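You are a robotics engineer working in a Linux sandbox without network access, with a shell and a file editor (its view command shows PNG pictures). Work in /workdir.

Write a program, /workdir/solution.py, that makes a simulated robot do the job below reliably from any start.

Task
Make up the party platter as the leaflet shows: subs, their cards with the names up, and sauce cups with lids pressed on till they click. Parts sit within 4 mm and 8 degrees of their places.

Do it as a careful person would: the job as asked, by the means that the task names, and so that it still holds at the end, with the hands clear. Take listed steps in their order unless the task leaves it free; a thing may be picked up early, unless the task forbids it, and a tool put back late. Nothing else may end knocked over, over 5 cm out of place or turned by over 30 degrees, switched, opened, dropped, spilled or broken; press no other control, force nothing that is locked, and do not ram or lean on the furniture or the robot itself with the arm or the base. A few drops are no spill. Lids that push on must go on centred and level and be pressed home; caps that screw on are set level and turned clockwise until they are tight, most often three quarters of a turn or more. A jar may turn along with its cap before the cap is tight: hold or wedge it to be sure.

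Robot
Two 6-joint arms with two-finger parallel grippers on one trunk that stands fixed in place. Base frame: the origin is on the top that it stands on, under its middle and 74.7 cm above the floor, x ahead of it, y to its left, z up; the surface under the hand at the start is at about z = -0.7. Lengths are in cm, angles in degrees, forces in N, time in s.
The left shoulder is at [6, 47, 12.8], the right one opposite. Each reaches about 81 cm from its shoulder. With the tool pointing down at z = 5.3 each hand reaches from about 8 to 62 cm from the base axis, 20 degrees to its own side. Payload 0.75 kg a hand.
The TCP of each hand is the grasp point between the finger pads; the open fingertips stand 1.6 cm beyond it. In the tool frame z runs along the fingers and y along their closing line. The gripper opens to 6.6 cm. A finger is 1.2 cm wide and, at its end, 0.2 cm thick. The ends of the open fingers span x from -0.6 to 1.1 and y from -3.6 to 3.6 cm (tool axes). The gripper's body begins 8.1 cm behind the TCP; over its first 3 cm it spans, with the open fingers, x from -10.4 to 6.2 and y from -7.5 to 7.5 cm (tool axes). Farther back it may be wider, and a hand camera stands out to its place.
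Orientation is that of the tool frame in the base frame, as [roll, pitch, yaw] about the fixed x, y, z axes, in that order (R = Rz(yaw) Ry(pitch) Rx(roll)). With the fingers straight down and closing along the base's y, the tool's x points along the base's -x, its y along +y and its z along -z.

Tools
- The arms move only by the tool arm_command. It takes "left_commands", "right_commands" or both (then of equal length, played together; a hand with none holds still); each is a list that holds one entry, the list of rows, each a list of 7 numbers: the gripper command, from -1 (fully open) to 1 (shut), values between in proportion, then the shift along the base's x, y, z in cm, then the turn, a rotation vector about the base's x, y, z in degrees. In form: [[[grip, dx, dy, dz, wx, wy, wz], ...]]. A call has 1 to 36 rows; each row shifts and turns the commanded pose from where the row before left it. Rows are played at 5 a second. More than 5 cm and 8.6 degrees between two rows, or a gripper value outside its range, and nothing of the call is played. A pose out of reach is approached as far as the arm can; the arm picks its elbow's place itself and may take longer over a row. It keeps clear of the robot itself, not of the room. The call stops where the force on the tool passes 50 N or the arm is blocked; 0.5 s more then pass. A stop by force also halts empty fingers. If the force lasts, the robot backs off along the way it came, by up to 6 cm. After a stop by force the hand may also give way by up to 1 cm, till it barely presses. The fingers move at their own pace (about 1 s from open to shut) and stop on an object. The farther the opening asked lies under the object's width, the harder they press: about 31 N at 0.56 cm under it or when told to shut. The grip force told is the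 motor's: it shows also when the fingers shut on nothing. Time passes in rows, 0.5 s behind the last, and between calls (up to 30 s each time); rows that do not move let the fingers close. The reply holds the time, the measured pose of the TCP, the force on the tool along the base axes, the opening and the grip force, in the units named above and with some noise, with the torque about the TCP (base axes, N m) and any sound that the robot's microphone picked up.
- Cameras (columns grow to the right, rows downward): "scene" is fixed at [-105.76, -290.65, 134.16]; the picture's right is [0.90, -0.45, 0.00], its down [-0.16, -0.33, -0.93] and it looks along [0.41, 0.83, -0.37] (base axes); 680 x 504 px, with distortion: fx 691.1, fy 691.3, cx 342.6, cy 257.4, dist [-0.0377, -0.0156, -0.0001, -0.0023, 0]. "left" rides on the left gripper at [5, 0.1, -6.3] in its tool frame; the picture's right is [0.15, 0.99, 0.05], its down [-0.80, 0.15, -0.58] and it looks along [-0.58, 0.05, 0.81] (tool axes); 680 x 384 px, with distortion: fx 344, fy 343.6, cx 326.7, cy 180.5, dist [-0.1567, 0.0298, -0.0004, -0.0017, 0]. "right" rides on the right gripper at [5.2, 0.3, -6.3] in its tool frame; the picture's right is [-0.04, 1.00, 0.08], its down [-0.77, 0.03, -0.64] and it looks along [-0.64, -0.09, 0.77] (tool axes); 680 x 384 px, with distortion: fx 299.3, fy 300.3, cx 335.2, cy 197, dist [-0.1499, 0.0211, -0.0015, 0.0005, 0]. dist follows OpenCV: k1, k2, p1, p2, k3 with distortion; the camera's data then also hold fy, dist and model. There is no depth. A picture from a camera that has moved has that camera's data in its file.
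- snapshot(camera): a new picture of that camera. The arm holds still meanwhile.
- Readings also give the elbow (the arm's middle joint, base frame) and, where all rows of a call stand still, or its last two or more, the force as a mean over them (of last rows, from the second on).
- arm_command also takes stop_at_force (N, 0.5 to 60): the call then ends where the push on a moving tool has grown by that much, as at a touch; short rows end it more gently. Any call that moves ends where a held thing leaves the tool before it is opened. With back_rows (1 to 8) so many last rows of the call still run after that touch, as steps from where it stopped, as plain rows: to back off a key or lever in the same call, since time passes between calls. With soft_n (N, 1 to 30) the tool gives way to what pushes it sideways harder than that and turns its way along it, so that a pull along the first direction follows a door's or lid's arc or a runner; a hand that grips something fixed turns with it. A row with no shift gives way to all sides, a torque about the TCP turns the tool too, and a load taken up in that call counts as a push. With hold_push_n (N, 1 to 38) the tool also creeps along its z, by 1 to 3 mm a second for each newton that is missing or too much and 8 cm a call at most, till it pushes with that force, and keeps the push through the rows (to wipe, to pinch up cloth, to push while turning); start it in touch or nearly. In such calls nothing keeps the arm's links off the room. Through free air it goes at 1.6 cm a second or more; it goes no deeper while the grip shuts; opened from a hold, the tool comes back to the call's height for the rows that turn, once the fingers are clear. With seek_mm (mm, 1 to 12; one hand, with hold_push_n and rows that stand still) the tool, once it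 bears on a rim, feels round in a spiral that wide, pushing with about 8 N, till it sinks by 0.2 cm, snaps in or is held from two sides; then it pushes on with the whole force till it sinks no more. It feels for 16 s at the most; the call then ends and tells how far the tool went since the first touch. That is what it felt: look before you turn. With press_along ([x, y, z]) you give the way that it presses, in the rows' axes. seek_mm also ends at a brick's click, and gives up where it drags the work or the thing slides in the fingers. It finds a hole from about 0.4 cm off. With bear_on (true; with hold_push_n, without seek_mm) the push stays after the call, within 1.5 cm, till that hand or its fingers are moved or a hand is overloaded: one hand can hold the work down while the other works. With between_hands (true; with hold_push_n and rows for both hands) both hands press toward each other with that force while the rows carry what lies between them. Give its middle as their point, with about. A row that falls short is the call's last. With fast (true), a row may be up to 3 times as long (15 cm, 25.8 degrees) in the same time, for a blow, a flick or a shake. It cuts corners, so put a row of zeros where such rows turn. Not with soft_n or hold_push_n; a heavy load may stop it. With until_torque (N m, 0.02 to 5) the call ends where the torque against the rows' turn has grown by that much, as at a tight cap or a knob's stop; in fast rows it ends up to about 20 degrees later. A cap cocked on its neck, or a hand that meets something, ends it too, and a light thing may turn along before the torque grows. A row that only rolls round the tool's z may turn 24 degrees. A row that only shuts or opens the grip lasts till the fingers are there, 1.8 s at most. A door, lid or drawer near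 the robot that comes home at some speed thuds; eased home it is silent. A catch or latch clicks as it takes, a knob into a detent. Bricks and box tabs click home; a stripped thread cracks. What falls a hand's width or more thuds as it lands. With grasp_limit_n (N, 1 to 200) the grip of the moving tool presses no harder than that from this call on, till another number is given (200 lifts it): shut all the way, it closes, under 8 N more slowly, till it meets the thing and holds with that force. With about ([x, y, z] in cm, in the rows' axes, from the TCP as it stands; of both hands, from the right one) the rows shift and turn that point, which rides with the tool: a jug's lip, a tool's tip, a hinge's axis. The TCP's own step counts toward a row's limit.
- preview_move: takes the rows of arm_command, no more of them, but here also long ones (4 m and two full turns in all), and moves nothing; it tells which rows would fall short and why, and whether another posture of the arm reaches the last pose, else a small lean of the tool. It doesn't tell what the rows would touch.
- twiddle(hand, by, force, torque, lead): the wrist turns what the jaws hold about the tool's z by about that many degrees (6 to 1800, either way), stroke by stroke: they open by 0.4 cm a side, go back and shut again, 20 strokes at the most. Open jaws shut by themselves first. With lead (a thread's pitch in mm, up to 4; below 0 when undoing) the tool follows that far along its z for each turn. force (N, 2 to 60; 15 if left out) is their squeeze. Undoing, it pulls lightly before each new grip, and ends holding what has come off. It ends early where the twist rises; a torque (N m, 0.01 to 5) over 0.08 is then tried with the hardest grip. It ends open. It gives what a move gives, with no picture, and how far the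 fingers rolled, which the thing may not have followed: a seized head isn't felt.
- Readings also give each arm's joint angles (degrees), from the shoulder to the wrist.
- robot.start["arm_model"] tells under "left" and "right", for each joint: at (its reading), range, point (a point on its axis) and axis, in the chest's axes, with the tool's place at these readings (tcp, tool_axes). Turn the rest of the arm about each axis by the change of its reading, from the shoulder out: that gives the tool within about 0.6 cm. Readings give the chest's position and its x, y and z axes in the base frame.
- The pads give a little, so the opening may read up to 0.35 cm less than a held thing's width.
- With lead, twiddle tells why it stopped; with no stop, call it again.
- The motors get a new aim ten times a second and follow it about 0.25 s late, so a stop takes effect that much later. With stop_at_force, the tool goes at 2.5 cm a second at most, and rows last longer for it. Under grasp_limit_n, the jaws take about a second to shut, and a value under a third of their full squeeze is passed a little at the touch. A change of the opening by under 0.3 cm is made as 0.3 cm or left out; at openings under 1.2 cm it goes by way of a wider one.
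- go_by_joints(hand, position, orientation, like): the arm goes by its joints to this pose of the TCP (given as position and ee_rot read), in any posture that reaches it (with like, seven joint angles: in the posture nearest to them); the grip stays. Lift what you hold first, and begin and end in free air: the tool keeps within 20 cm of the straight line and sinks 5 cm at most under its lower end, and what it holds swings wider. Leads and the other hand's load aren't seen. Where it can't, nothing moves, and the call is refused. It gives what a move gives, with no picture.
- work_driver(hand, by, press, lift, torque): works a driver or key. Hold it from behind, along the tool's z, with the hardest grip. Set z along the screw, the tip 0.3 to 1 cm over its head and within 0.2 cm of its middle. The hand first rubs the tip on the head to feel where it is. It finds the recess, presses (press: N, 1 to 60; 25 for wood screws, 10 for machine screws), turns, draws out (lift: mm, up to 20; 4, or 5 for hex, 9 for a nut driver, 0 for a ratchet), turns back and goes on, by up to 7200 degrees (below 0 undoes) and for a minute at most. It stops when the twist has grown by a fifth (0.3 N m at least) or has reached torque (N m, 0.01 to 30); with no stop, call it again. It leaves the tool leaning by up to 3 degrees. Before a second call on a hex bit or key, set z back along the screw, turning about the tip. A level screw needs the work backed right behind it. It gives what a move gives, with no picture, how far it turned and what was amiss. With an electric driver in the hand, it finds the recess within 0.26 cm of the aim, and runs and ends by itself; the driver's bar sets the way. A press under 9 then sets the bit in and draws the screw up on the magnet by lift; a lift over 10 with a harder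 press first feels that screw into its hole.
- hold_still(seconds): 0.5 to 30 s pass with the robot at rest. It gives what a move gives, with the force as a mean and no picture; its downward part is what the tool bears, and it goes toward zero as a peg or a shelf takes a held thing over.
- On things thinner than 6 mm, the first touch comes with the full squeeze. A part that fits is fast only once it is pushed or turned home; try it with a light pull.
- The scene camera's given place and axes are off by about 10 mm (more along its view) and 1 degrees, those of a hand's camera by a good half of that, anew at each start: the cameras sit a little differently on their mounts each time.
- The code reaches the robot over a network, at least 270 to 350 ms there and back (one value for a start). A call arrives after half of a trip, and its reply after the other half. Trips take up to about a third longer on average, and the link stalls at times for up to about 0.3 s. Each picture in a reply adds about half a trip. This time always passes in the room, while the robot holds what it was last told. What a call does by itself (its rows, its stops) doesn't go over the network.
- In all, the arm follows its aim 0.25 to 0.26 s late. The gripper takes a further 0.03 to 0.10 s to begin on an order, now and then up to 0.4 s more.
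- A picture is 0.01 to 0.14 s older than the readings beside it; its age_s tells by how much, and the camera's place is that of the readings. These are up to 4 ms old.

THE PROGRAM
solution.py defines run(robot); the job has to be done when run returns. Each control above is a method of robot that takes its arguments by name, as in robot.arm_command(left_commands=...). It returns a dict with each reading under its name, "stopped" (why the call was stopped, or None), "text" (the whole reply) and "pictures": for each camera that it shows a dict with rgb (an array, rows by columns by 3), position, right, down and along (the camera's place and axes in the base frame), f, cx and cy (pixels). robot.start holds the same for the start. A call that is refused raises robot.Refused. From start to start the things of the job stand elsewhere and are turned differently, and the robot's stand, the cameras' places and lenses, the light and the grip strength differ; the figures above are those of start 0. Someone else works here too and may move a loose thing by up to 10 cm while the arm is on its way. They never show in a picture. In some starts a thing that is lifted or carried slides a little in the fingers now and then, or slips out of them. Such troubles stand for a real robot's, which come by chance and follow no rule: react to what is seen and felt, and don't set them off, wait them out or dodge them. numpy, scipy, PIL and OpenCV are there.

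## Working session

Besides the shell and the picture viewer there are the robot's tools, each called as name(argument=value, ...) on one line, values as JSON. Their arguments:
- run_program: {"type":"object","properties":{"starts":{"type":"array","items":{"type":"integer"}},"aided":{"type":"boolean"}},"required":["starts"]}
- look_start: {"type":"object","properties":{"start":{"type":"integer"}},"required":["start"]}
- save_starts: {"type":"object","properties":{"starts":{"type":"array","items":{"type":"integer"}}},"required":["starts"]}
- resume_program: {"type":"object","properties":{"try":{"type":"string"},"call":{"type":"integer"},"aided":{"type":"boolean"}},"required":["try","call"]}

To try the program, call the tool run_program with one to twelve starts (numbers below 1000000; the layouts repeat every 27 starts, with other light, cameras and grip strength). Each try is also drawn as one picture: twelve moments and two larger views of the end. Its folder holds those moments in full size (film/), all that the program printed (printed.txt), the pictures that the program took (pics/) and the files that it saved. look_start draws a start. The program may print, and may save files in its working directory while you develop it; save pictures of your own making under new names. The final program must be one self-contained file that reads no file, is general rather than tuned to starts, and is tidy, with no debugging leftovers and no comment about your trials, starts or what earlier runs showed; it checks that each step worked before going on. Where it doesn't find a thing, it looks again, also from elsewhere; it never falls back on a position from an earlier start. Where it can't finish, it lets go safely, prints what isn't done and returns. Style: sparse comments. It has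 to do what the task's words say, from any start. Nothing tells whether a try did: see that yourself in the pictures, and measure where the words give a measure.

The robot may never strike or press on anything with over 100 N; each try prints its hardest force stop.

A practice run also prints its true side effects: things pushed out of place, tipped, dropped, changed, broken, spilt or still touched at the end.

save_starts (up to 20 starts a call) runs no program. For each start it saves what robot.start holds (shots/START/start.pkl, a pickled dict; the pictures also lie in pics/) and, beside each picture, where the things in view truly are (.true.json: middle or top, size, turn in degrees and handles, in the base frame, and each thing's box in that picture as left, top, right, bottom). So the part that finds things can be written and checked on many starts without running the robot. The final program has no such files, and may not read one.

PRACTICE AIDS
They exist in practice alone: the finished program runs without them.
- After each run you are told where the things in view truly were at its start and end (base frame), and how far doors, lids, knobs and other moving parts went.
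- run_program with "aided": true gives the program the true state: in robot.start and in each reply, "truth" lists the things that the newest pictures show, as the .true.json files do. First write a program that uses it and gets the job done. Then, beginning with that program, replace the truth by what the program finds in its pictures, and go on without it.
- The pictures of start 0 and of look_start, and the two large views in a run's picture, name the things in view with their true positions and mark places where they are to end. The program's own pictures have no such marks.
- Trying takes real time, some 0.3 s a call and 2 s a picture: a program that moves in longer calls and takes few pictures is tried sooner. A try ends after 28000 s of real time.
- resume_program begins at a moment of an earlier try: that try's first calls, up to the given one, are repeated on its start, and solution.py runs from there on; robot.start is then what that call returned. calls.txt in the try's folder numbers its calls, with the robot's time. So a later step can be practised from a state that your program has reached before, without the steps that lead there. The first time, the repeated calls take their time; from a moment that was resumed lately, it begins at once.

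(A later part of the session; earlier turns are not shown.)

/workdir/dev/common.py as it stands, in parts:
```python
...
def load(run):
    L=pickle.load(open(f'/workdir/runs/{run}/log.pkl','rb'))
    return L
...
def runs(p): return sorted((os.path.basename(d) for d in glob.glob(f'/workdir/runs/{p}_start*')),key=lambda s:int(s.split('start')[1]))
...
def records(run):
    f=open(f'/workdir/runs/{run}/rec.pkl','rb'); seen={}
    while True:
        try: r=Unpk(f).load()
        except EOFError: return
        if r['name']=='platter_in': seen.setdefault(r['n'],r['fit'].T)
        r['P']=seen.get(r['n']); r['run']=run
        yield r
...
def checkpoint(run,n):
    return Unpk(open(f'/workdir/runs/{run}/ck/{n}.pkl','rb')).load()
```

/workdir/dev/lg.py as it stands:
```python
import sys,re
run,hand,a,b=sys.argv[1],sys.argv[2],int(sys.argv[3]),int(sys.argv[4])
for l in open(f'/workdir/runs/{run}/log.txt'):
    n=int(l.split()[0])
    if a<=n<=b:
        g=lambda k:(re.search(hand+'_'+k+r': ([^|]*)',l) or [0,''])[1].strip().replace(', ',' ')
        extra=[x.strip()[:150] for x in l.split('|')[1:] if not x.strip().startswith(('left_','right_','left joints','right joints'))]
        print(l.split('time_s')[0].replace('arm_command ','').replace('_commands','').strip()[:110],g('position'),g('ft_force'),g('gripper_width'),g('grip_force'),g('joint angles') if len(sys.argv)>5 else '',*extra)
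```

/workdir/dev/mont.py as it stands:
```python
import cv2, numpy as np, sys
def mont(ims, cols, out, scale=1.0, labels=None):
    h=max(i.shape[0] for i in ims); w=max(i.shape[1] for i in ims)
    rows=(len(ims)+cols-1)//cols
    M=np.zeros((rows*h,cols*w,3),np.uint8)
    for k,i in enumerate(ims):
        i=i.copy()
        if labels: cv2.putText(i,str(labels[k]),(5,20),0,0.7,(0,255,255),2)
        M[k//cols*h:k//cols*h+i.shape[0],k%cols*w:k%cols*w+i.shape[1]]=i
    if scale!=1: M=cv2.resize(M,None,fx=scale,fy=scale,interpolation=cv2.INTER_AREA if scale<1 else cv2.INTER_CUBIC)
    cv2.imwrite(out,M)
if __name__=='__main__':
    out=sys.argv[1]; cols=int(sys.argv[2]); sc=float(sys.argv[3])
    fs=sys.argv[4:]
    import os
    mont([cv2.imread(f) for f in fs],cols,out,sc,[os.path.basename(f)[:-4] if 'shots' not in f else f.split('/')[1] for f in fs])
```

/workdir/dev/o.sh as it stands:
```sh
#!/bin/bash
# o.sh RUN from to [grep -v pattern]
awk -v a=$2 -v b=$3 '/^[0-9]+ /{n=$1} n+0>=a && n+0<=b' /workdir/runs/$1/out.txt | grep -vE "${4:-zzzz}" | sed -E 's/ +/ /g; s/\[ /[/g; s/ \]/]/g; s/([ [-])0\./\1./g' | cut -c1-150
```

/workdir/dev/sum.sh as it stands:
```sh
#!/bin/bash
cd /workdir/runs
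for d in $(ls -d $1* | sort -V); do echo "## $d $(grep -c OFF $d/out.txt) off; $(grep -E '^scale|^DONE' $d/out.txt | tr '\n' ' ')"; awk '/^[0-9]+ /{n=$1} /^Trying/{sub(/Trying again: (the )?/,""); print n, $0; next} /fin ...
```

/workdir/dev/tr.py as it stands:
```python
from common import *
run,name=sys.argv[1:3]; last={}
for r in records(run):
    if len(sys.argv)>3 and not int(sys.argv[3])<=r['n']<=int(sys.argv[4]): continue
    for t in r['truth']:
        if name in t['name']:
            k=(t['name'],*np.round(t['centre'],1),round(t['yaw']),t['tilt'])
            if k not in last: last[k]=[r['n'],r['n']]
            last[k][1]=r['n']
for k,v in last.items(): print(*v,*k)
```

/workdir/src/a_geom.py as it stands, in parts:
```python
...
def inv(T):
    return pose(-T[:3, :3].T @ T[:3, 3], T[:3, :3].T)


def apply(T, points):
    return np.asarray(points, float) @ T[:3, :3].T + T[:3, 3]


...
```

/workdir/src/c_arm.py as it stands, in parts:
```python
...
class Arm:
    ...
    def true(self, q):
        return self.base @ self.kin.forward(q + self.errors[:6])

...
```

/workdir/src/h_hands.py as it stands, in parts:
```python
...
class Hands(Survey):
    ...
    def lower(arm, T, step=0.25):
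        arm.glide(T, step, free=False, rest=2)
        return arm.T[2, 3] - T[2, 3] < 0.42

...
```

```bash
cd /workdir && dev/sum.sh 030 110 12
```

```text
## 030_start1 0 off; scale 1.015 17 parts DONE 376 778.9 745 41 
317 find_again ;327 look_round ;Stopping: the turkey card is nowhere to be seen;FINAL su1.0 su0.8 su1.1 su1.7 su1.7 su0.7 ca1.8/t4 ca273.8 ca205.0/t5 cu408.6 cu490.0 cu425.7 cu186.9 li245.3 ;
## 030_start2 2 off; scale 0.989 17 parts DONE 810 1732.5 1689 69 
186   !! None  True;544 honey mustard cup can't be put down as it is held;553 find_again ;596   !! stopped in row 29 (right hand): the held thing left the tool; the commanded pose is now the measured ;596 stopped in row 29 (right hand): the held thing left the tool; the commanded pose is now the measured one;597 find_again ;606 look_round ;752 find_again ;761 look_round ;Stopping: the sauce lid is nowhere to be seen;FINAL su2.4 su1.7 su2.1 su2.5 su1.0 su2.1 ca1.6 ca1.3 ca0.8 cu3.8/t31 cu1.6 cu1.0 cu0.8 li63.0/t26 li1.6 li75.;
## 030_start3 49 off; scale 1.014 17 parts DONE 1714 3221.1 3754 76 
740 veggie card doesn't go into its slot;1096   !! stopped in row 6 (left hand): the force on the tool passed its limit at 54 N (the readings are from ;1096 stopped in row 6 (left hand): the force on the tool passed its limit at 54 N (the readings are from after;1115   !! None  True;1115 out of reach;1353   !! stopped in row 5 (left hand): the force on the tool passed its limit at 51 N (the readings are from ;1353 stopped in row 5 (left hand): the force on the tool passed its limit at 51 N (the readings are from after;1372 veggie card can't be put down as it is held;1549   !! stopped in row 6 (right hand): the held thing left the tool; the commanded pose is now the measured ;1549 stopped in row 6 (right hand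): the held thing left the tool; the commanded pose is now the measured one;1550 find_again ;FINAL su1.3 su0.9 su1.5 su1.1 su1.4 su1.0 ca3.6/t5 ca3.3/t5 ca0.7 cu2.0 cu0.6 cu1.9 cu1.7 li159.9 li80.9 li2.1;
## 030_start4 6 off; scale 1.008 17 parts DONE 828 1793.5 1639 68 
571   !! None  True;571 out of reach;574   !! None  True;574 out of reach;576   !! None  True;576 out of reach;578   !! None  True;578 out of reach;580   !! None  True;580 out of reach;582   !! None  True;582 out of reach;
## 030_start6 1 off; scale 0.913 17 parts DONE 398 833.2 838 43 
232 fingers don't get round the veggie sub;375 there is no way to take the veggie card;Stopping: the veggie card couldn't be put in place;FINAL su1.5 su1.0 su0.9 su1.0 su1.0 su0.8 ca426.0 ca1.3 ca248.4 cu250.0 cu296.3 cu462.4 cu225.9 li421.5 li353.;
## 030_start8 0 off; scale 0.944 17 parts DONE 631 1319.7 1265 51 
542 find_again ;FINAL su0.7 su1.9 su2.1 su1.5 su1.4 su2.3 ca1.8 ca1.2 ca2.5/t5 cu2.3 cu1.1 cu1.9 cu2.6 li2.3 li75.8 li72.9 li2;
## 030_start11 0 off; scale 0.893 17 parts DONE 331 702.2 698 45 
250 find_again ;258 look_round ;274 find_again ;282 look_round ;Stopping: the turkey sub is nowhere to be seen;FINAL su1.1 su0.6 su1.3 su66.4 su356.6 su351.5 ca346.9 ca244.3 ca156.4 cu460.3 cu518.0 cu147.3 cu127.8 li289.9;
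## 030_start16 0 off; scale 0.918 17 parts DONE 756 1593.1 1498 63 
390 veggie card doesn't sit right;423 turkey card doesn't sit right;FINAL su2.3 su1.3 su0.9 su1.1 su0.5 su0.7 ca0.8 ca0.9 ca0.7 cu1.2 cu2.0 cu2.1 cu2.6 li1.2 li2.0 li71.9 li143.4;
## 030_start18 2 off; scale 1.016 17 parts DONE 740 1521.8 1468 64 
257   !! None  True;262 out of reach;729 there is no way to take the veggie sub;FINAL su1.2 su0.2 su1.3 su1.3 su2.6 su2.3 ca0.5 ca2.6/t4 ca0.5 cu1.1 cu2.4 cu1.2 cu2.2 li1.1 li2.4 li1.2 li78.;
## 030_start19 1 off; scale 0.899 17 parts DONE 790 1649.2 1611 54 
FINAL su0.9 su2.5 su1.3 su0.7 su2.4 su0.2 ca0.4 ca1.9/t5 ca2.5 cu2.1 cu1.9 cu1.9 cu1.2 li2.1 li69.0 li1.9 li69;
## 030_start22 0 off; scale 0.884 17 parts DONE 219 495.4 513 45 
133 find_again ;163 ham sub isn't between the fingers;198 ham sub doesn't show in the hand;210 ham sub isn't between the fingers;Stopping: the ham sub couldn't be put in place;FINAL su0.6 su64.5 su393.1 su356.9 su370.4 su345.8 ca331.0 ca242.6 ca154.3 cu248.2 cu340.1 cu363.8 cu335.8 li4;
## 030_start91 0 off; scale 0.979 17 parts DONE 401 908.0 839 56 
218 find_again ;227 look_round ;243 find_again ;252 look_round ;268 find_again ;277 look_round ;293 find_again ;302 look_round ;318 find_again ;327 look_round ;343 find_again ;352 look_round ;
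```

```bash
cd /workdir && dev/o.sh 030_start2 505 640 'move'
```

```text
505 confirm pesto cup r 1 96 1.0 [-.02 . .03 -.38 .22 .] | err [-.06 .13 .14] yaw 0 tilt 1/0
516 check_hold pesto cup r 12 42 .38 [.27 .13 .41 -2.87 1.1 -1.01] | err [.63 .51 .67] yaw 0 tilt 34/1
516 platter_in r 7 96 1.0 [.06 -.04 -.02 .18 .17 -.07] | err [.02 -.12 -.02] yaw -1 tilt 0/0
516 platter_in l 7 19 1.0 [.02 -.03 .02 .22 .16 -.02] | err [-.02 -.11 .02] yaw -1 tilt 0/0
521 release w 4.93
526 platter_in r 7 83 1.0 [.03 .05 .03 .08 .18 .03] | err [-.02 -.03 .03] yaw -1 tilt 0/0
526 platter_in l 7 26 1.0 [.02 .07 .03 .05 .12 .02] | err [-.03 -.02 .03] yaw -1 tilt 0/0
526 confirm pesto cup r 1 86 .96 [.15 .02 .04 -.07 .48 -.] | err [-.11 .09 .15] yaw 0 tilt 0/0
526 make_leg == honey mustard cup right cost 5.9 last True at [18.38 -50.53 1.05] lean 45 t 1065.3
529 confirm honey mustard cup r 1 48 1.0 [-.01 .04 .02 -.13 .1 -.] | err [-.15 .07 .07] yaw 0 tilt 0/0
531 confirm honey mustard cup r 1 96 1.0 [-. -.01 -.01 -.14 .33 .] | err [-.15 .06 .06] yaw 0 tilt 0/0
544 check_hold honey mustard cup r 12 70 .96 [-1.41 -.31 1.12 -13.99 63.56 -.27] | err [-.1 .13 .06] yaw 0 tilt 41/40
544 platter_in r 7 61 1.0 [.03 .06 .02 -.12 .15 .15] | err [.02 .03 .02] yaw -0 tilt 0/0
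544 platter_in l 7 22 1.0 [.02 .03 .02 -.16 .11 .12] | err [.01 -. .02] yaw -0 tilt 0/0
Trying again: the honey mustard cup can't be put down as it is held
548 release w 5.02
551 make_leg == honey mustard cup right cost 1.3 last True at [10.36 -15.01 2.1] lean 24 t 1133.0
553 confirm honey mustard cup r 2 12 .25 [-.46 -.62 .44 .05 -.04 -.01] | err [-.41 -.26 1.54] yaw 0 tilt 33/0
553 find_again 
557 make_leg == honey mustard cup right cost .5 last True at [10.3 -15.25 1.09] lean 0 t 1146.0
559 confirm honey mustard cup r 1 48 1.0 [-.02 . .02 -.18 -.02 .] | err [-.04 .11 .12] yaw 0 tilt 0/0
561 confirm honey mustard cup r 1 96 1.0 [.01 .01 .01 -.34 .06 .] | err [-.03 .12 .13] yaw 0 tilt 0/0
570 check_hold honey mustard cup r 1 84 .85 [.05 .07 -.02 1.63 -.99 .01] | err [-.06 .12 .03] yaw 0 tilt 2/1
570 platter_in r 7 114 1.0 [.09 .03 .12 -. .29 -.04] | err [.07 -. .12] yaw -1 tilt 0/0
570 platter_in l 7 23 1.0 [.07 .06 .12 .03 .23 -.08] | err [.05 .02 .12] yaw -1 tilt 0/0
578 release w 4.94
583 platter_in r 7 99 1.0 [.04 -.01 .04 -.04 .16 -.01] | err [.02 -.04 .04] yaw -1 tilt 0/0
583 platter_in l 7 23 1.0 [.03 -.01 .04 -.05 .12 -.03] | err [.02 -.05 .04] yaw -1 tilt 0/0
583 confirm honey mustard cup r 2 74 .93 [.09 -.06 .02 .23 -.07 .] | err [-.09 -.03 .13] yaw 0 tilt 0/0
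583 make_leg == lid of the marinara cup right cost .8 last True at [45.45 -58.85 -.36] lean 0 t 1194.6
586 confirm sauce lid r 1 44 .92 [.07 .09 .04 -.18 .24 .] 
588 confirm sauce lid r 2 123 .81 [-.03 -.1 -.14 -.37 .72 .] 
596 !! stopped in row 29 (right hand): the held thing left the tool; the commanded pose is now the measured one 
Trying again: stopped in row 29 (right hand): the held thing left the tool; the commanded pose is now the measured one
597 find_again 
606 look_round 
619 make_leg == lid of the marinara cup right cost .8 last True at [27.13 -33.68 -.29] lean 0 t 1298.6
621 confirm sauce lid r 1 96 1.0 [-.01 -.03 .03 .05 -. -.] | err [-.1 -.04 .04] yaw -0 tilt 0/0
624 confirm sauce lid r 2 118 .78 [.01 .06 -.09 -.29 .5 .] | err [-.09 .02 -.05] yaw -0 tilt 1/0
634 check_hold sauce lid r 12 50 .44 [-.2 -.28 -.08 -2.94 .62 -1.29] | err [-.13 -.09 -.05] yaw -0 tilt 34/0
634 platter_in r 7 54 .83 [-.12 -.07 .08 .22 .22 -.22] | err [-.1 -.1 .08] yaw -1 tilt 0/0
634 platter_in l 7 54 .92 [-.07 -.13 .09 .27 .26 -.26] | err [-.06 -.16 .09] yaw -1 tilt 0/0
```

```bash
cd /workdir && dev/o.sh 030_start2 526 548; python3 dev/lg.py 030_start2 right 530 548; ls runs/030_start2/ov | awk -F_ '$1>=526 && $1<=560' | tr '\n' ' '
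```

```text
526 platter_in r 7 83 1.0 [.03 .05 .03 .08 .18 .03] | err [-.02 -.03 .03] yaw -1 tilt 0/0
526 platter_in l 7 26 1.0 [.02 .07 .03 .05 .12 .02] | err [-.03 -.02 .03] yaw -1 tilt 0/0
526 confirm pesto cup r 1 86 .96 [.15 .02 .04 -.07 .48 -.] | err [-.11 .09 .15] yaw 0 tilt 0/0
526 make_leg == honey mustard cup right cost 5.9 last True at [18.38 -50.53 1.05] lean 45 t 1065.3
529 confirm honey mustard cup r 1 48 1.0 [-.01 .04 .02 -.13 .1 -.] | err [-.15 .07 .07] yaw 0 tilt 0/0
531 confirm honey mustard cup r 1 96 1.0 [-. -.01 -.01 -.14 .33 .] | err [-.15 .06 .06] yaw 0 tilt 0/0
536 move 6 [.04 -.17 .03 -.19 .07 .16] F [1. -1. 2.] 
544 check_hold honey mustard cup r 12 70 .96 [-1.41 -.31 1.12 -13.99 63.56 -.27] | err [-.1 .13 .06] yaw 0 tilt 41/40
544 platter_in r 7 61 1.0 [.03 .06 .02 -.12 .15 .15] | err [.02 .03 .02] yaw -0 tilt 0/0
544 platter_in l 7 22 1.0 [.02 .03 .02 -.16 .11 .12] | err [.01 -. .02] yaw -0 tilt 0/0
Trying again: the honey mustard cup can't be put down as it is held
548 move 7 [-.13 -.01 -.07 .27 .4 -.46] F [1. -. 1.] 
548 release w 5.02
530 {'right': (15, -1.0)} None [20.46 -52.26 3.92] [1.4 -0.2 2.5] 6.43 0.2 
531 snapshot {'camera': 'right'} None taken     
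532 {'right': (3, -1.0)} None [20.08 -52.1 3.57] [0.4 -1.0 1.3] 6.43 0.0 
533 {'right': (3, -1.0)} None [20.08 -52.09 3.57] [0.0 0.2 1.1] 6.43 0.0 
534 {'right': (3, -1.0)} None [20.08 -52.09 3.57] [-1.4 -0.1 1.0] 6.43 0.0 
535 {'right': (3, -1.0)} None [20.08 -52.09 3.57] [-0.2 0.3 -0.3] 6.43 0.0 
536 {'right': (8, -1.0)} None [18.62 -51.26 1.82] [1.1 -1.3 1.7] 6.43 0.0 
537 {'right': (4, 1.0), 'grasp_limit_n': 4.5} None [18.62 -51.19 1.8] [0.1 -0.6 1.6] 5.02 4.1 
538 {'right': (5, 1.0)} None [18.73 -51.23 4.02] [0.3 -0.2 -3.7] 5.02 4.5 
539 {'right': (36, 1.0)} None [24.38 -21.02 13.44] [-0.2 4.0 -1.7] 5.02 3.6 
540 {'right': (9, 1.0)} None [24.28 -21.22 5.23] [-0.9 0.6 2.0] 5.02 3.8 
541 {'right': (3, 1.0)} None [24.16 -21.25 5.05] [-1.5 -2.9 -1.1] 5.02 4.0 
542 {'left': (26, -1.0)} None [24.16 -21.25 5.05] [-1.6 -3.5 0.1] 5.02 3.5 
543 snapshot {'camera': 'left'} None taken     
544 snapshot {'camera': 'right'} None taken     
545 {'right': (4, 1.0), 'grasp_limit_n': 4.5} None [24.16 -21.25 5.05] [-0.6 -2.8 -0.8] 5.02 3.4 
546 {'left': (26, -1.0)} None [24.16 -21.24 5.06] [-1.3 -3.0 -0.7] 5.02 3.4 
547 {'right': (14, 1.0)} None [9.43 -14.17 3.74] [-0.6 1.5 2.5] 5.02 3.7 
548 {'right': (9, 1.0)} None [9.41 -14.37 2.04] [0.5 -1.5 0.3] 5.02 3.8 
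0526_confirm.jpg 0526_platter_in.jpg 0529_confirm.jpg 0531_confirm.jpg 0543_check_hold.jpg 0543_platter_in.jpg 0544_check_hold.jpg 0544_platter_in.jpg 0553_confirm.jpg 0559_confirm.jpg 
```

```bash
cd /workdir/runs/030_start2/ov && python3 /workdir/dev/mont.py /tmp/m.png 2 0.8 0529_confirm.jpg 0531_confirm.jpg 0543_check_hold.jpg 0544_check_hold.jpg
```

```text
(no output)
```

View /tmp/m.png

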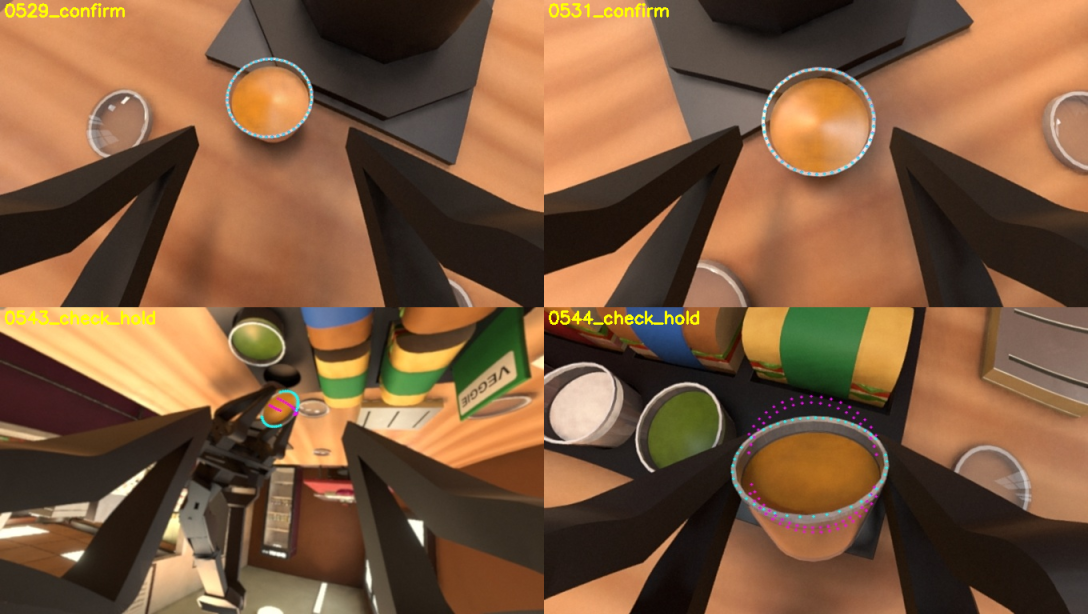

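```bash
cd /workdir/dev && cat > cs.py <<'E'
from common import *
rows=[]
for run in runs('02[5-9]')+runs('030'):
    if not os.path.exists(f'/workdir/runs/{run}/rec.pkl'): continue
    try:
      for r in records(run):
        if r['name']=='check_hold' and isinstance(r['part'],Round):
            kind=type(r['part']).__name__.lower(); tool=r['views'][0]['tool']
            ts=[t for t in r['truth'] if t['name'].endswith(kind) and np.linalg.norm(t['centre']-tool[:3,3])<3.2]
            if ts:
                t=max(ts,key=lambda t:t['centre'][2])
                rows.append((kind,int(round(np.degrees(np.arcsin(tool[2,0]))/9)*9),t['tilt'],run,r['n']))
    except Exception as e: print(run,repr(e))
for kind in ('cup','lid'):
    for l in sorted({r[1] for r in rows if r[0]==kind}):
        x=[r for r in rows if r[0]==kind and r[1]==l]
        print(kind,l,sorted(r[2] for r in x),[r[3:] for r in x if r[2]>8])
E
python3 cs.py
```

```text
cup -9 [0, 1, 1, 1, 1, 1] []
cup 0 [0, 0, 0, 0, 0, 0, 0, 0, 0, 0, 0, 0, 0, 0, 0, 0, 0, 0, 0, 0, 0, 1, 1, 1, 1, 1, 1, 1, 1, 1, 1, 1, 1, 1, 3] []
cup 9 [0, 1, 8, 8] []
cup 18 [0, 0, 1, 1] []
cup 27 [0, 1, 1] []
cup 36 [0, 41] [('028_start2', 600)]
cup 45 [40] [('030_start2', 544)]
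lid -9 [0, 0, 0, 11] [('030_start2', 662)]
lid 0 [0, 0, 0, 0, 0, 0, 0, 0, 1, 1, 1, 1, 1, 1, 1, 1, 3, 3, 5] []
lid 9 [1] []
lid 18 [0, 0, 0, 4] []
lid 36 [1, 1, 1] []
```

```bash
cd /workdir/dev && cat >> common.py <<'E'
def moves(run):
    f=open(f'/workdir/runs/{run}/moves.pkl','rb')
    while True:
        try: yield pickle.load(f)
        except EOFError: return
E
cat > t2.py <<'E'
from common import *
job,steps,n=checkpoint('030_start2',526)
arm=job.arms[1]
r=[r for r in records('030_start2') if r['n']==544 and r['name']=='check_hold'][0]
tool=r['views'][0]['tool']
print('hold after',inv(tool)@r['fit'].T, 'rim', apply(inv(tool)@r['fit'].T,[0,0,1.78]))
for m in moves('030_start2'):
    if m['n'] in (536,538,540):
        print(m['n'])
        for q in m['want'][::2]:
            T=arm.true(q); c=apply(T,[.35,0,0])
            print(q.round(0),c.round(1),'r',np.hypot(*(c-arm.kin.shoulder)[:2]).round(1),'z-axis',T[2,:3])
E
python3 t2.py
```

```text
hold after [[-0.07  0.02  1.   -0.86]
 [ 0.26  0.97 -0.    0.  ]
 [-0.96  0.26 -0.07  0.1 ]
 [ 0.    0.    0.    1.  ]] rim [ 0.92  0.   -0.02]
536
[-23.   7. 135.   2.  80.  -2.] [ 19.6 -51.4   4.2] r 14.3 z-axis [ 0.71  0.01 -0.71]
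[-23.   7. 137.   3.  78.  -2.] [ 19.1 -51.    3.6] r 13.7 z-axis [ 0.71  0.01 -0.71]
[-22.   8. 138.   3.  76.  -2.] [ 18.6 -50.7   3. ] r 13.1 z-axis [ 0.71  0.01 -0.71]
538
[-22.   7. 138.   3.  77.  -2.] [ 18.4 -50.6   3.3] r 12.9 z-axis [ 0.71  0.01 -0.71]
[-22.   4. 138.   3.  80.  -2.] [ 18.4 -50.6   4.5] r 12.9 z-axis [ 0.71  0.01 -0.71]
540
[-22.   1. 137.   3.  85.  -2.] [ 18.5 -50.7   6.7] r 13.0 z-axis [ 0.71  0.01 -0.71]
[-22.  -4. 134.   3.  92.  -1.] [ 18.5 -50.7  10.2] r 13.0 z-axis [ 0.71  0.01 -0.71]
[-22.  -9. 131.   3. 100.  -0.] [ 18.5 -50.7  13.6] r 13.0 z-axis [ 0.71  0.01 -0.71]
[-19.  -7. 129.  -0. 100.  -4.] [ 19.1 -51.2  13.6] r 13.8 z-axis [ 0.71  0.01 -0.71]
[-12.  -4. 126.  -7. 101. -11.] [ 20.6 -52.   13.6] r 15.4 z-axis [ 0.71  0.01 -0.71]
[ -5.  -2. 123. -13. 100. -18.] [ 22.5 -52.5  13.6] r 17.4 z-axis [ 0.71  0.01 -0.71]
[  2.  -0. 121. -19.  99. -26.] [ 24.7 -52.4  13.6] r 19.5 z-axis [ 0.71  0.01 -0.71]
[  9.   1. 120. -24.  97. -33.] [ 27.1 -51.8  13.6] r 21.6 z-axis [ 0.71  0.01 -0.71]
[ 16.   1. 119. -30.  94. -39.] [ 29.4 -50.5  13.6] r 23.7 z-axis [ 0.71  0.01 -0.71]
[ 23.   2. 119. -35.  90. -46.] [ 31.7 -48.6  13.6] r 25.7 z-axis [ 0.71  0.01 -0.71]
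[ 30.   1. 119. -39.  86. -51.] [ 33.5 -45.9  13.6] r 27.6 z-axis [ 0.71  0.01 -0.71]
[ 37.   0. 120. -43.  82. -57.] [ 34.8 -42.7  13.6] r 29.2 z-axis [ 0.71  0.01 -0.71]
[ 44.  -1. 122. -47.  77. -62.] [ 35.4 -39.1  13.6] r 30.5 z-axis [ 0.71  0.   -0.71]
[ 51.  -3. 125. -50.  71. -67.] [ 35.2 -35.2  13.6] r 31.5 z-axis [ 0.71  0.   -0.71]
[ 57.  -5. 128. -53.  66. -72.] [ 34.  -31.4  13.6] r 32.1 z-axis [ 0.71  0.   -0.71]
[ 64.  -8. 131. -55.  60. -76.] [ 31.9 -27.7  13.6] r 32.3 z-axis [ 0.71  0.   -0.71]
[ 71. -12. 135. -57.  54. -81.] [ 29.  -24.6  13.6] r 32.1 z-axis [ 0.71  0.   -0.71]
[ 78. -17. 139. -59.  49. -87.] [ 25.3 -22.3  13.6] r 31.4 z-axis [ 0.71  0.   -0.71]
[ 78. -15. 141. -61.  46. -82.] [ 25.3 -22.3  12. ] r 31.4 z-axis [ 0.71  0.   -0.71]
[ 78. -10. 144. -68.  43. -73.] [ 25.3 -22.3   8.8] r 31.4 z-axis [ 0.71  0.   -0.71]
[ 78.  -5. 146. -74.  40. -64.] [ 25.3 -22.3   6.4] r 31.4 z-axis [ 0.71  0.   -0.71]
[ 78.  -4. 146. -76.  40. -62.] [ 25.3 -22.3   5.7] r 31.4 z-axis [ 0.71  0.   -0.71]
```

```bash
cd /workdir && dev/o.sh 030_start2 634 760 'platter_in|move' ; cd dev; python3 tr.py 030_start2 marinara 440 810; python3 tr.py 030_start2 lid 580 700
```

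```text
634 check_hold sauce lid r 12 50 .44 [-.2 -.28 -.08 -2.94 .62 -1.29] | err [-.13 -.09 -.05] yaw -0 tilt 34/0
646 check_hold sauce lid r 12 56 .46 [.4 -.13 -.62 8.86 3.13 -1.17] | err [.27 .03 -.9] yaw -0 tilt 45/3
657 check_hold sauce lid r 12 52 .41 [.19 -.1 -.71 -1.8 1.67 1.74] | err [-.01 -.21 -.95] yaw -0 tilt 35/5
662 check_hold sauce lid r 12 54 .45 [-.01 .12 -.48 8.56 -9.66 -1.9] | err [.01 .29 -.71] yaw -0 tilt 49/11
666 check_hold sauce lid r 12 43 .37 [-.27 -.09 -.89 1.98 -3.25 .26] | err [-.12 -.03 -.83] yaw -0 tilt 40/3
674 release w 5.98
678 None snap 
684 make_leg == lid of the garlic cup right cost .8 last True at [24.27 -61.99 -.32] lean 1 t 1435.6
687 confirm sauce lid r 1 94 .98 [.01 -.05 .05 .01 .05 .] | err [-.23 -.07 .03] yaw -0 tilt 1/0
690 confirm sauce lid r 2 172 .86 [.02 . -.05 .23 .49 .] | err [-.22 -.07 -.02] yaw -0 tilt 1/0
700 check_hold sauce lid r 1 113 .88 [-.02 -.02 .2 .71 -.56 .] | err [-.07 -.02 .14] yaw 0 tilt 1/1
708 release w 5.87
716 None snap 
717 make_leg == lid of the pesto cup right cost .8 last True at [55.14 -37.82 -.38] lean 0 t 1505.8
720 confirm sauce lid r 1 45 .94 [.04 .14 .08 -.23 -.01 -.] 
722 confirm sauce lid r 2 120 .79 [-.01 -.11 -.19 -.27 .53 .] 
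733 check_hold sauce lid r 12 71 .56 [-.23 -.3 .09 -2.07 -.84 -1.43] 
736 release w 5.9
748 None snap 
749 make_leg == lid of the honey mustard cup left cost inf last True at [28.48 -13.33 -.27] lean 35 t 1575.0
752 confirm sauce lid l 2 0 .0 [. . . . . .] 
752 find_again 
445 445 marinara sauce cup 26.7 0.8 3.9 133 0
457 457 marinara sauce cup 27.0 0.7 3.4 121 3
470 634 marinara sauce cup 26.9 0.8 1.5 121 0
646 646 marinara sauce cup 26.8 0.7 1.5 121 0
657 666 marinara sauce cup 26.8 0.8 1.5 121 0
687 700 marinara sauce cup 27.0 0.5 2.4 124 32
720 752 marinara sauce cup 27.0 0.5 2.4 124 31
583 690 sauce lid 25.0 -61.9 -0.2 -91 0
583 624 sauce lid 27.7 -33.6 -0.2 26 0
634 634 sauce lid 26.9 0.8 5.1 33 0
646 646 sauce lid 27.1 0.8 5.3 106 3
657 657 sauce lid 27.0 1.2 5.0 121 5
662 662 sauce lid 27.0 0.9 5.2 30 11
666 666 sauce lid 26.9 0.9 5.0 16 3
687 700 sauce lid 30.2 6.2 1.1 143 26
700 700 sauce lid 26.4 -6.8 5.0 -3 1
```

```bash
cd /workdir && dev/o.sh 030_start2 634 684 'platter_in'; cd runs/030_start2/ov; ls | awk -F_ '$1>=630 && $1<=702' | tr '\n' ' '; python3 /workdir/dev/mont.py /tmp/m.png 2 0.8 0633_check_hold.jpg 0634_check_hold.jpg 0665_check_hold.jpg 0699_check_hold.jpg
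```

```text
634 check_hold sauce lid r 12 50 .44 [-.2 -.28 -.08 -2.94 .62 -1.29] | err [-.13 -.09 -.05] yaw -0 tilt 34/0
641 move 3 [-.03 .09 .49 .43 .15 -.08] F [-2. -4. 8.] 
646 check_hold sauce lid r 12 56 .46 [.4 -.13 -.62 8.86 3.13 -1.17] | err [.27 .03 -.9] yaw -0 tilt 45/3
653 move 3 [.02 .04 .63 .19 .01 .02] F [1. 2. 14.] 
657 check_hold sauce lid r 12 52 .41 [.19 -.1 -.71 -1.8 1.67 1.74] | err [-.01 -.21 -.95] yaw -0 tilt 35/5
662 check_hold sauce lid r 12 54 .45 [-.01 .12 -.48 8.56 -9.66 -1.9] | err [.01 .29 -.71] yaw -0 tilt 49/11
666 check_hold sauce lid r 12 43 .37 [-.27 -.09 -.89 1.98 -3.25 .26] | err [-.12 -.03 -.83] yaw -0 tilt 40/3
673 move 4 [-.23 .15 -.19 .09 .04 .22] F [1. 7. 10.] 
674 move 2 [-.27 .12 -.06 .09 .05 .24] F [2. 9. 9.] 
674 release w 5.98
676 move OFF 3 [-.47 -.5 -1.36 -1.77 .85 .3] F [. 1. -3.] 
678 None snap 
683 move 5 [.2 -.11 .79 .18 -.39 -.04] F [-. -2. 21.] 
684 make_leg == lid of the garlic cup right cost .8 last True at [24.27 -61.99 -.32] lean 1 t 1435.6
0633_check_hold.jpg 0633_platter_in.jpg 0634_check_hold.jpg 0634_platter_in.jpg 0645_check_hold.jpg 0645_platter_in.jpg 0646_check_hold.jpg 0646_platter_in.jpg 0656_check_hold.jpg 0656_platter_in.jpg 0657_check_hold.jpg 0657_platter_in.jpg 0661_check_hold.jpg 0661_platter_in.jpg 0662_check_hold.jpg 0662_platter_in.jpg 0665_check_hold.jpg 0665_platter_in.jpg 0666_check_hold.jpg 0666_platter_in.jpg 0687_confirm.jpg 0690_confirm.jpg 0699_check_hold.jpg 0699_platter_in.jpg 0700_check_hold.jpg 0700_platter_in.jpg 
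```

View /tmp/m.png

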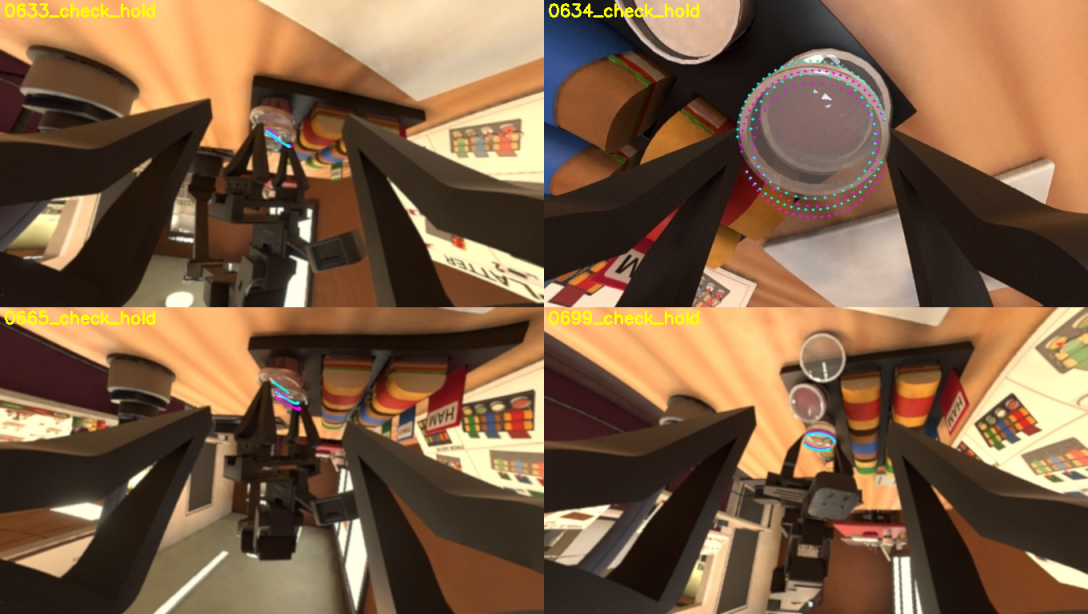

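```bash
cd /workdir && grep -H "!!.*left the tool" runs/*/out.txt | cut -c1-90; python3 dev/lg.py 030_start2 right 594 598; python3 dev/lg.py 030_start3 right 1547 1550; dev/o.sh 030_start3 1535 1565 'platter_in|move'; ls runs/030_start2 runs/030_start2/film | head -30; tail -5 runs/030_start2/printed.txt
```

```text
runs/027_start6/out.txt:122   !! stopped in row 4 (left hand): the held thing left the too
runs/027_start6/out.txt:130   !! stopped in row 1 (left hand): the held thing left the too
runs/028_start2/out.txt:121   !! stopped in row 6 (left hand): the held thing left the too
runs/030_start2/out.txt:596   !! stopped in row 29 (right hand): the held thing left the t
runs/030_start3/out.txt:1549   !! stopped in row 6 (right hand): the held thing left the t
594 {'right': (4, 1.0), 'grasp_limit_n': 4.5} None [46.55 -58.96 1.04] [-0.1 0.1 3.9] 5.82 6.3 
595 {'right': (5, 1.0)} None [46.53 -58.93 3.38] [0.6 0.3 -3.5] 5.82 6.6 
596 {'right': (33, 1.0)} stopped in row 29 (right hand): the held thing left the tool; the commanded pose is n [26.56 2.05 6.92] [-1.3 -3.1 -1.2] 3.76 0.0  stopped in row 29 (right hand): the held thing left the tool; the commanded pose is now the measured one
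597 {'right': (4, 1.0), 'grasp_limit_n': 4.5} None [26.59 2.1 6.87] [2.5 5.1 1.0] 0.59 0.2 
598 {'right': (25, 1.0)} None [28.66 -48.77 21.4] [3.5 -0.7 0.6] 0.0 7.9 
1547 {'right': (4, 1.0), 'grasp_limit_n': 4.5} None [26.83 -27.75 1.39] [0.9 1.6 8.1] 6.02 3.3  head pan, tilt: [2.8, 59.2] stops so far: 2, the hardest at 54 N
1548 {'right': (5, 1.0)} None [26.72 -27.89 3.73] [-0.5 -1.8 -3.4] 6.02 2.7  head pan, tilt: [2.8, 59.2] stops so far: 2, the hardest at 54 N
1549 {'right': (19, 1.0)} stopped in row 6 (right hand): the held thing left the tool; the commanded pose is n [27.02 -24.29 9.58] [-0.8 -1.3 0.1] 3.83 0.0  head pan, tilt: [2.8, 59.2] stops so far: 2, the hardest at 54 N stopped in row 6 (right hand): the held thing left the tool; the commanded pose is now the measured one
1550 {'right': (4, 1.0), 'grasp_limit_n': 4.5} None [27.07 -24.26 9.58] [-0.5 -0.4 -0.4] 1.13 0.0  head pan, tilt: [2.8, 59.2] stops so far: 2, the hardest at 54 N
1536 confirm honey mustard cup r 1 88 .96 [-.01 .04 -.05 -.22 .6 .] | err [-.01 -.05 -.01] yaw 0 tilt 1/0
1536 make_leg == lid of the marinara cup right cost .9 last True at [25.99 -28.45 .22] lean 1 t 2838.4
1539 confirm sauce lid r 1 94 .98 [-.05 .05 .04 -.09 -.02 -.] 
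1541 confirm sauce lid r 2 169 .84 [.05 -.04 -.12 -1.03 .17 -.] 
1549 !! stopped in row 6 (right hand): the held thing left the tool; the commanded pose is now the measured one 
Trying again: stopped in row 6 (right hand): the held thing left the tool; the commanded pose is now the measured one
1550 find_again 
1554 make_leg == lid of the marinara cup right cost .9 last True at [49.9 -25.17 .16] lean 1 t 2881.1
1556 confirm sauce lid r 1 94 .98 [-.05 .01 .07 -.07 .07 .] 
1559 confirm sauce lid r 2 165 .82 [.04 -.02 -.08 -.59 .57 .] 
runs/030_start2:
calls.txt
ck
film
film.png
log.txt
moves.pkl
out.txt
ov
pics
printed.txt
rec.pkl
solution.py
start.pkl

runs/030_start2/film:
00_0s.png
01_44s.png
02_79s.png
03_139s.png
04_264s.png
05_417s.png
06_580s.png
07_807s.png
08_996s.png
09_1233s.png
10_1441s.png
11_1733s.png
Not done: lid of the honey mustard cup
```

```bash
cd /workdir && dev/o.sh 030_start11 195 300 'platter_in|move'; cd dev; python3 tr.py 030_start11 'turkey sub' 195 300
```

```text
196 make_leg == turkey sub right cost .4 last True at [20.99 1.48 2.16] lean 0 t 368.7
199 confirm turkey sub r 1 41 .98 [.07 . .18 .12 -.23 .19] | err [.15 . .24] yaw -1 tilt 0/0
201 confirm turkey sub r 1 80 1.0 [-.08 .04 -.17 1.66 -2.34 -.41] | err [.07 .04 .07] yaw -1 tilt 3/0
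213 check_hold turkey sub r 1 87 .99 [.01 -.09 -.08 -.53 .56 -.55] | err [.05 -.01 .02] yaw -0 tilt 1/2
218 release w 4.22
223 confirm turkey sub r 1 78 1.0 [.07 .06 .03 .44 -.08 .73] | err [.01 -.07 .17] yaw 0 tilt 0/0
223 make_leg == turkey sub left cost 20.5 last False at [55.79 26.03 2.25] lean 46 t 424.5
226 confirm turkey sub l 1 50 1.0 [-.16 -.05 .25 .42 -1.77 -.27] | err [.11 -.11 .29] yaw -1 tilt 93/90
229 confirm turkey sub l 1 85 .97 [.13 .04 -.17 -.79 1.78 .23] | err [.25 -.07 .12] yaw -1 tilt 91/90
236 set_aside 
242 check_hold turkey sub l 1 92 .88 [. .05 -.04 -.55 -.1 -.66] | err [.15 .25 .03] yaw 61 tilt 89/90
244 release w 4.0
247 make_leg == turkey sub right cost 9.3 last True at [9.07 -10.58 3.68] lean 54 t 488.2
250 confirm turkey sub r 2 12 .5 [-.24 -.07 .01 .59 .58 1.29] | err [-.09 .17 .08] yaw -4 tilt 91/90
250 find_again 
258 look_round 
272 make_leg == turkey sub right cost 9.2 last True at [8.87 -10.67 3.91] lean 54 t 558.8
274 confirm turkey sub r 2 11 .46 [-.05 .02 . .24 .17 -2.44] | err [-.1 .17 .3] yaw -31 tilt 90/90
274 find_again 
282 look_round 
296 look_round 
Stopping: the turkey sub is nowhere to be seen
Not done: turkey sub, veggie sub, veggie sub, ham card, turkey card, veggie card, marinara cup, garlic cup, pesto cup, honey mustard cup, lid of the m
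DONE 331 702.2 698 45
FINAL su1.1 su0.6 su1.3 su66.4 su356.6 su351.5 ca346.9 ca244.3 ca156.4 cu460.3 cu518.0 cu147.3 cu127.8 li289.9 li220.8 li152.0 li84.5
199 201 turkey sub 21.3 1.8 2.3 -91 0
199 229 turkey sub 55.9 26.4 2.4 -80 90
213 213 turkey sub 44.4 -8.7 4.9 -89 2
223 274 turkey sub 44.5 -8.4 2.6 -88 0
242 242 turkey sub 9.3 -10.5 5.0 -138 90
250 274 turkey sub 9.3 -10.5 3.8 155 90
```

```bash
cd /workdir && dev/o.sh 030_start91 185 245 'platter_in|move'; dev/o.sh 030_start22 100 220 'platter_in|move'; cd dev; python3 tr.py 030_start22 'ham sub' 100 300; cd ../runs;  python3 /workdir/dev/mont.py /tmp/m.png 2 0.8 030_start11/ov/0250_confirm.jpg 030_start11/ov/0274_confirm.jpg 030_start91/ov/0218_confirm.jpg 030_start22/ov/0133_confirm.jpg 030_start22/ov/0163_confirm.jpg 030_start22/ov/0198_check_hold.jpg
```

```text
189 release w 4.4
194 confirm turkey sub l 1 75 .96 [-.06 .07 .02 -.06 -1.17 .25] | err [.09 .04 .15] yaw 1 tilt 1/0
194 make_leg == turkey sub left cost 18.7 last False at [38.61 57.85 2.22] lean 45 t 370.1
197 confirm turkey sub l 1 42 1.0 [.02 .11 .1 1.35 1. -.02] | err [-.07 .14 .26] yaw -0 tilt 175/177
199 confirm turkey sub l 1 78 .97 [.02 -.06 -.14 -1.35 .3 .12] | err [-.05 .07 .12] yaw -0 tilt 176/177
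204 set_aside 
210 check_hold turkey sub l 1 82 .92 [.09 -.14 -.03 -.3 -.36 -.2] | err [.06 .08 .14] yaw 4 tilt 89/89
212 release w 4.59
215 make_leg == turkey sub right cost 8.1 last True at [22.58 -10.49 3.83] lean 54 t 428.4
218 confirm turkey sub r 2 17 .71 [-.03 -.08 .03 .41 .32 -.44] | err [-.04 . .2] yaw -3 tilt 90/90
218 find_again 
227 look_round 
241 make_leg == turkey sub right cost 8.3 last True at [22.84 -10.35 3.38] lean 53 t 497.5
243 confirm turkey sub r 2 19 .79 [-.31 -.2 .07 1.87 -.42 .21] | err [-.07 .03 -.2] yaw -51 tilt 91/90
243 find_again 
109 make_leg == ham sub left cost .5 last True at [21.88 24.38 1.4] lean 1 t 157.7
111 confirm ham sub l 1 46 1.0 [.02 .07 .16 .74 .25 -.2] | err [.15 .17 .26] yaw 0 tilt 2/0
113 confirm ham sub l 1 85 .99 [.02 -.07 -.16 1.7 -2.02 .16] | err [.17 .1 .1] yaw 0 tilt 4/0
121 check_hold ham sub l 1 74 .94 [.04 .11 .01 1.25 4.13 -.08] | err [.07 .04 .] yaw -1 tilt 5/5
125 release w 4.45
130 confirm ham sub l 2 61 .87 [.04 .01 -.04 -.69 .02 .14] | err [.06 .04 .08] yaw -1 tilt 1/0
130 make_leg == ham sub left cost 1.6 last True at [36.26 71.63 1.73] lean 8 t 224.7
133 confirm ham sub l 2 20 .59 [.01 .11 .07 -.61 -.1 -.45] | err [.23 .35 .3] yaw -0 tilt 7/90
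133 find_again 
137 make_leg == ham sub left cost 21.4 last False at [36.38 71.63 1.51] lean 38 t 245.8
139 confirm ham sub l 2 37 .74 [-.07 .06 -.06 .38 .61 1.01] | err [.27 .31 -.04] yaw 1 tilt 91/90
141 confirm ham sub l 2 73 .81 [-.04 .03 .04 .47 1.09 -.32] | err [.23 .34 .] yaw 0 tilt 90/90
148 set_aside 
153 check_hold ham sub l 1 52 .79 [-.21 .28 -.11 -1.21 2.53 .47] | err [-.13 .5 -.03] yaw -12 tilt 88/90
155 release w 4.28
158 make_leg == ham sub left cost 10.2 last True at [17.99 16.53 2.87] lean 54 t 299.3
161 confirm ham sub l 2 28 .7 [.13 -.1 .05 .97 1.78 -1.35] | err [-.13 .34 .12] yaw -27 tilt 88/90
163 confirm ham sub l 2 47 .57 [-. .01 -.02 -.34 .35 -.38] | err [-.13 .36 .1] yaw -15 tilt 88/90
Trying again: the ham sub isn't between the fingers
163 make_leg == ham sub left cost 10.4 last True at [18.12 16.43 2.92] lean 52 t 320.5
165 confirm ham sub l 1 27 .9 [.09 .01 .17 -.82 -.92 -.04] | err [-.03 .35 .29] yaw 3 tilt 89/90
167 confirm ham sub l 2 44 .61 [-.04 -.02 -.16 -.01 .32 -.24] | err [-.07 .33 .12] yaw 2 tilt 89/90
Trying again: the ham sub isn't between the fingers
167 make_leg == ham sub left cost 11.8 last True at [18.21 16.44 3.08] lean 53 t 333.8
169 confirm ham sub l 1 25 .83 [.01 .01 .03 -.33 .14 .05] | err [-.02 .36 .32] yaw 23 tilt 89/90
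171 confirm ham sub l 2 43 .6 [-.03 -.01 -.18 .2 .12 -.36] | err [-.05 .35 .14] yaw 9 tilt 89/90
Trying again: the ham sub isn't between the fingers
171 make_leg == ham sub left cost 12.3 last False at [18.22 16.44 3.12] lean 44 t 347.1
173 confirm ham sub l 1 26 .87 [.01 -.01 .04 .18 -.14 -.08] | err [-.01 .35 .36] yaw 15 tilt 90/90
175 confirm ham sub l 2 42 .58 [-.02 -. -.32 1.01 -.55 -.55] | err [-.03 .34 .04] yaw -81 tilt 89/90
Trying again: the ham sub isn't between the fingers
175 make_leg == ham sub left cost 13.0 last True at [18.23 16.43 3.16] lean 54 t 360.4
177 confirm ham sub l 1 36 .95 [-.11 -.09 -.33 .6 -.22 .37] | err [-.12 .25 .03] yaw -40 tilt 89/90
180 confirm ham sub l 2 51 .64 [-.06 -.03 .09 .49 .23 .21] | err [-.18 .22 .12] yaw -52 tilt 89/90
Trying again: the ham sub isn't between the fingers
180 make_leg == ham sub left cost 13.4 last False at [18.12 16.33 2.83] lean 44 t 379.0
182 confirm ham sub l 1 27 .87 [.09 .05 .16 -.31 .05 -.64] | err [-.04 .3 .19] yaw -10 tilt 89/90
184 confirm ham sub l 2 40 .56 [-.05 -.01 -.17 .49 .32 -.42] | err [-.08 .3 .02] yaw -36 tilt 89/90
Trying again: the ham sub isn't between the fingers
184 make_leg == ham sub left cost 13.9 last False at [18.21 16.39 2.99] lean 44 t 392.4
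186 confirm ham sub l 1 26 .93 [-.23 -.02 -.05 1.46 1.6 .53] | err [-.27 .28 .14] yaw -37 tilt 87/90
189 confirm ham sub l 2 55 .76 [-.08 .04 .02 .62 1.36 -.02] | err [-.35 .32 .15] yaw -34 tilt 86/90
194 set_aside 
198 check_hold ham sub l 12 14 .15 [.28 .32 -1.21 1.24 -1.77 -1.35] | err [.41 .3 -.53] yaw 4 tilt 35/168
Trying again: the ham sub doesn't show in the hand
202 release w 4.79
205 make_leg == ham sub left cost 2.3 last True at [15.19 -10.72 2.] lean 10 t 458.1
207 confirm ham sub l 2 37 .69 [.58 .25 .1 -1.16 3.84 1.06] | err [.13 .24 .8] yaw 0 tilt 4/177
210 confirm ham sub l 2 48 .53 [-.04 -.03 -.07 .16 -1. -.17] | err [.09 .21 .73] yaw 0 tilt 3/177
Trying again: the ham sub isn't between the fingers
210 make_leg == ham sub left cost 3.4 last True at [15.77 -10.47 2.1] lean 11 t 469.4
212 confirm ham sub l 2 38 .73 [-.01 . . -.21 .42 .09] | err [.12 .24 .8] yaw 0 tilt 5/177
214 confirm ham sub l 2 51 .57 [-.05 -.05 -.1 -.27 -1.83 -.23] | err [.06 .19 .7] yaw 0 tilt 4/177
Trying again: the ham sub isn't between the fingers
214 make_leg == ham sub left cost 4.6 last True at [15.76 -10.47 2.1] lean 11 t 479.1
216 confirm ham sub l 2 39 .72 [.01 .01 -.01 .11 -.23 -.12] | err [.13 .25 .79] yaw 0 tilt 5/177
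218 confirm ham sub l 2 47 .52 [-.05 -.06 -.09 -.1 -1.52 -.08] | err [.08 .2 .7] yaw 0 tilt 3/177
Trying again: the ham sub isn't between the fingers
Stopping: the ham sub couldn't be put in place
Not done: ham sub, turkey sub, turkey sub, veggie sub, veggie sub, ham card, turkey card, veggie card, marinara cup, garlic cup, pesto cup, honey must
DONE 219 495.4 513 45
FINAL su0.6 su64.5 su393.1 su356.9 su370.4 su345.8 ca331.0 ca242.6 ca154.3 cu248.2 cu340.1 cu363.8 cu335.8 li433.7 li368.2 li304.3 li243.0
111 113 ham sub 22.2 24.4 1.4 175 0
111 141 ham sub 36.5 71.5 1.6 14 90
121 121 ham sub 48.5 19.3 4.3 84 5
130 218 ham sub 48.6 19.2 1.8 84 0
153 153 ham sub 18.4 16.5 4.3 -149 90
161 189 ham sub 18.7 16.2 2.9 -178 90
198 198 ham sub 23.0 11.9 2.3 -69 168
207 218 ham sub 16.1 -10.6 1.4 -69 177
```

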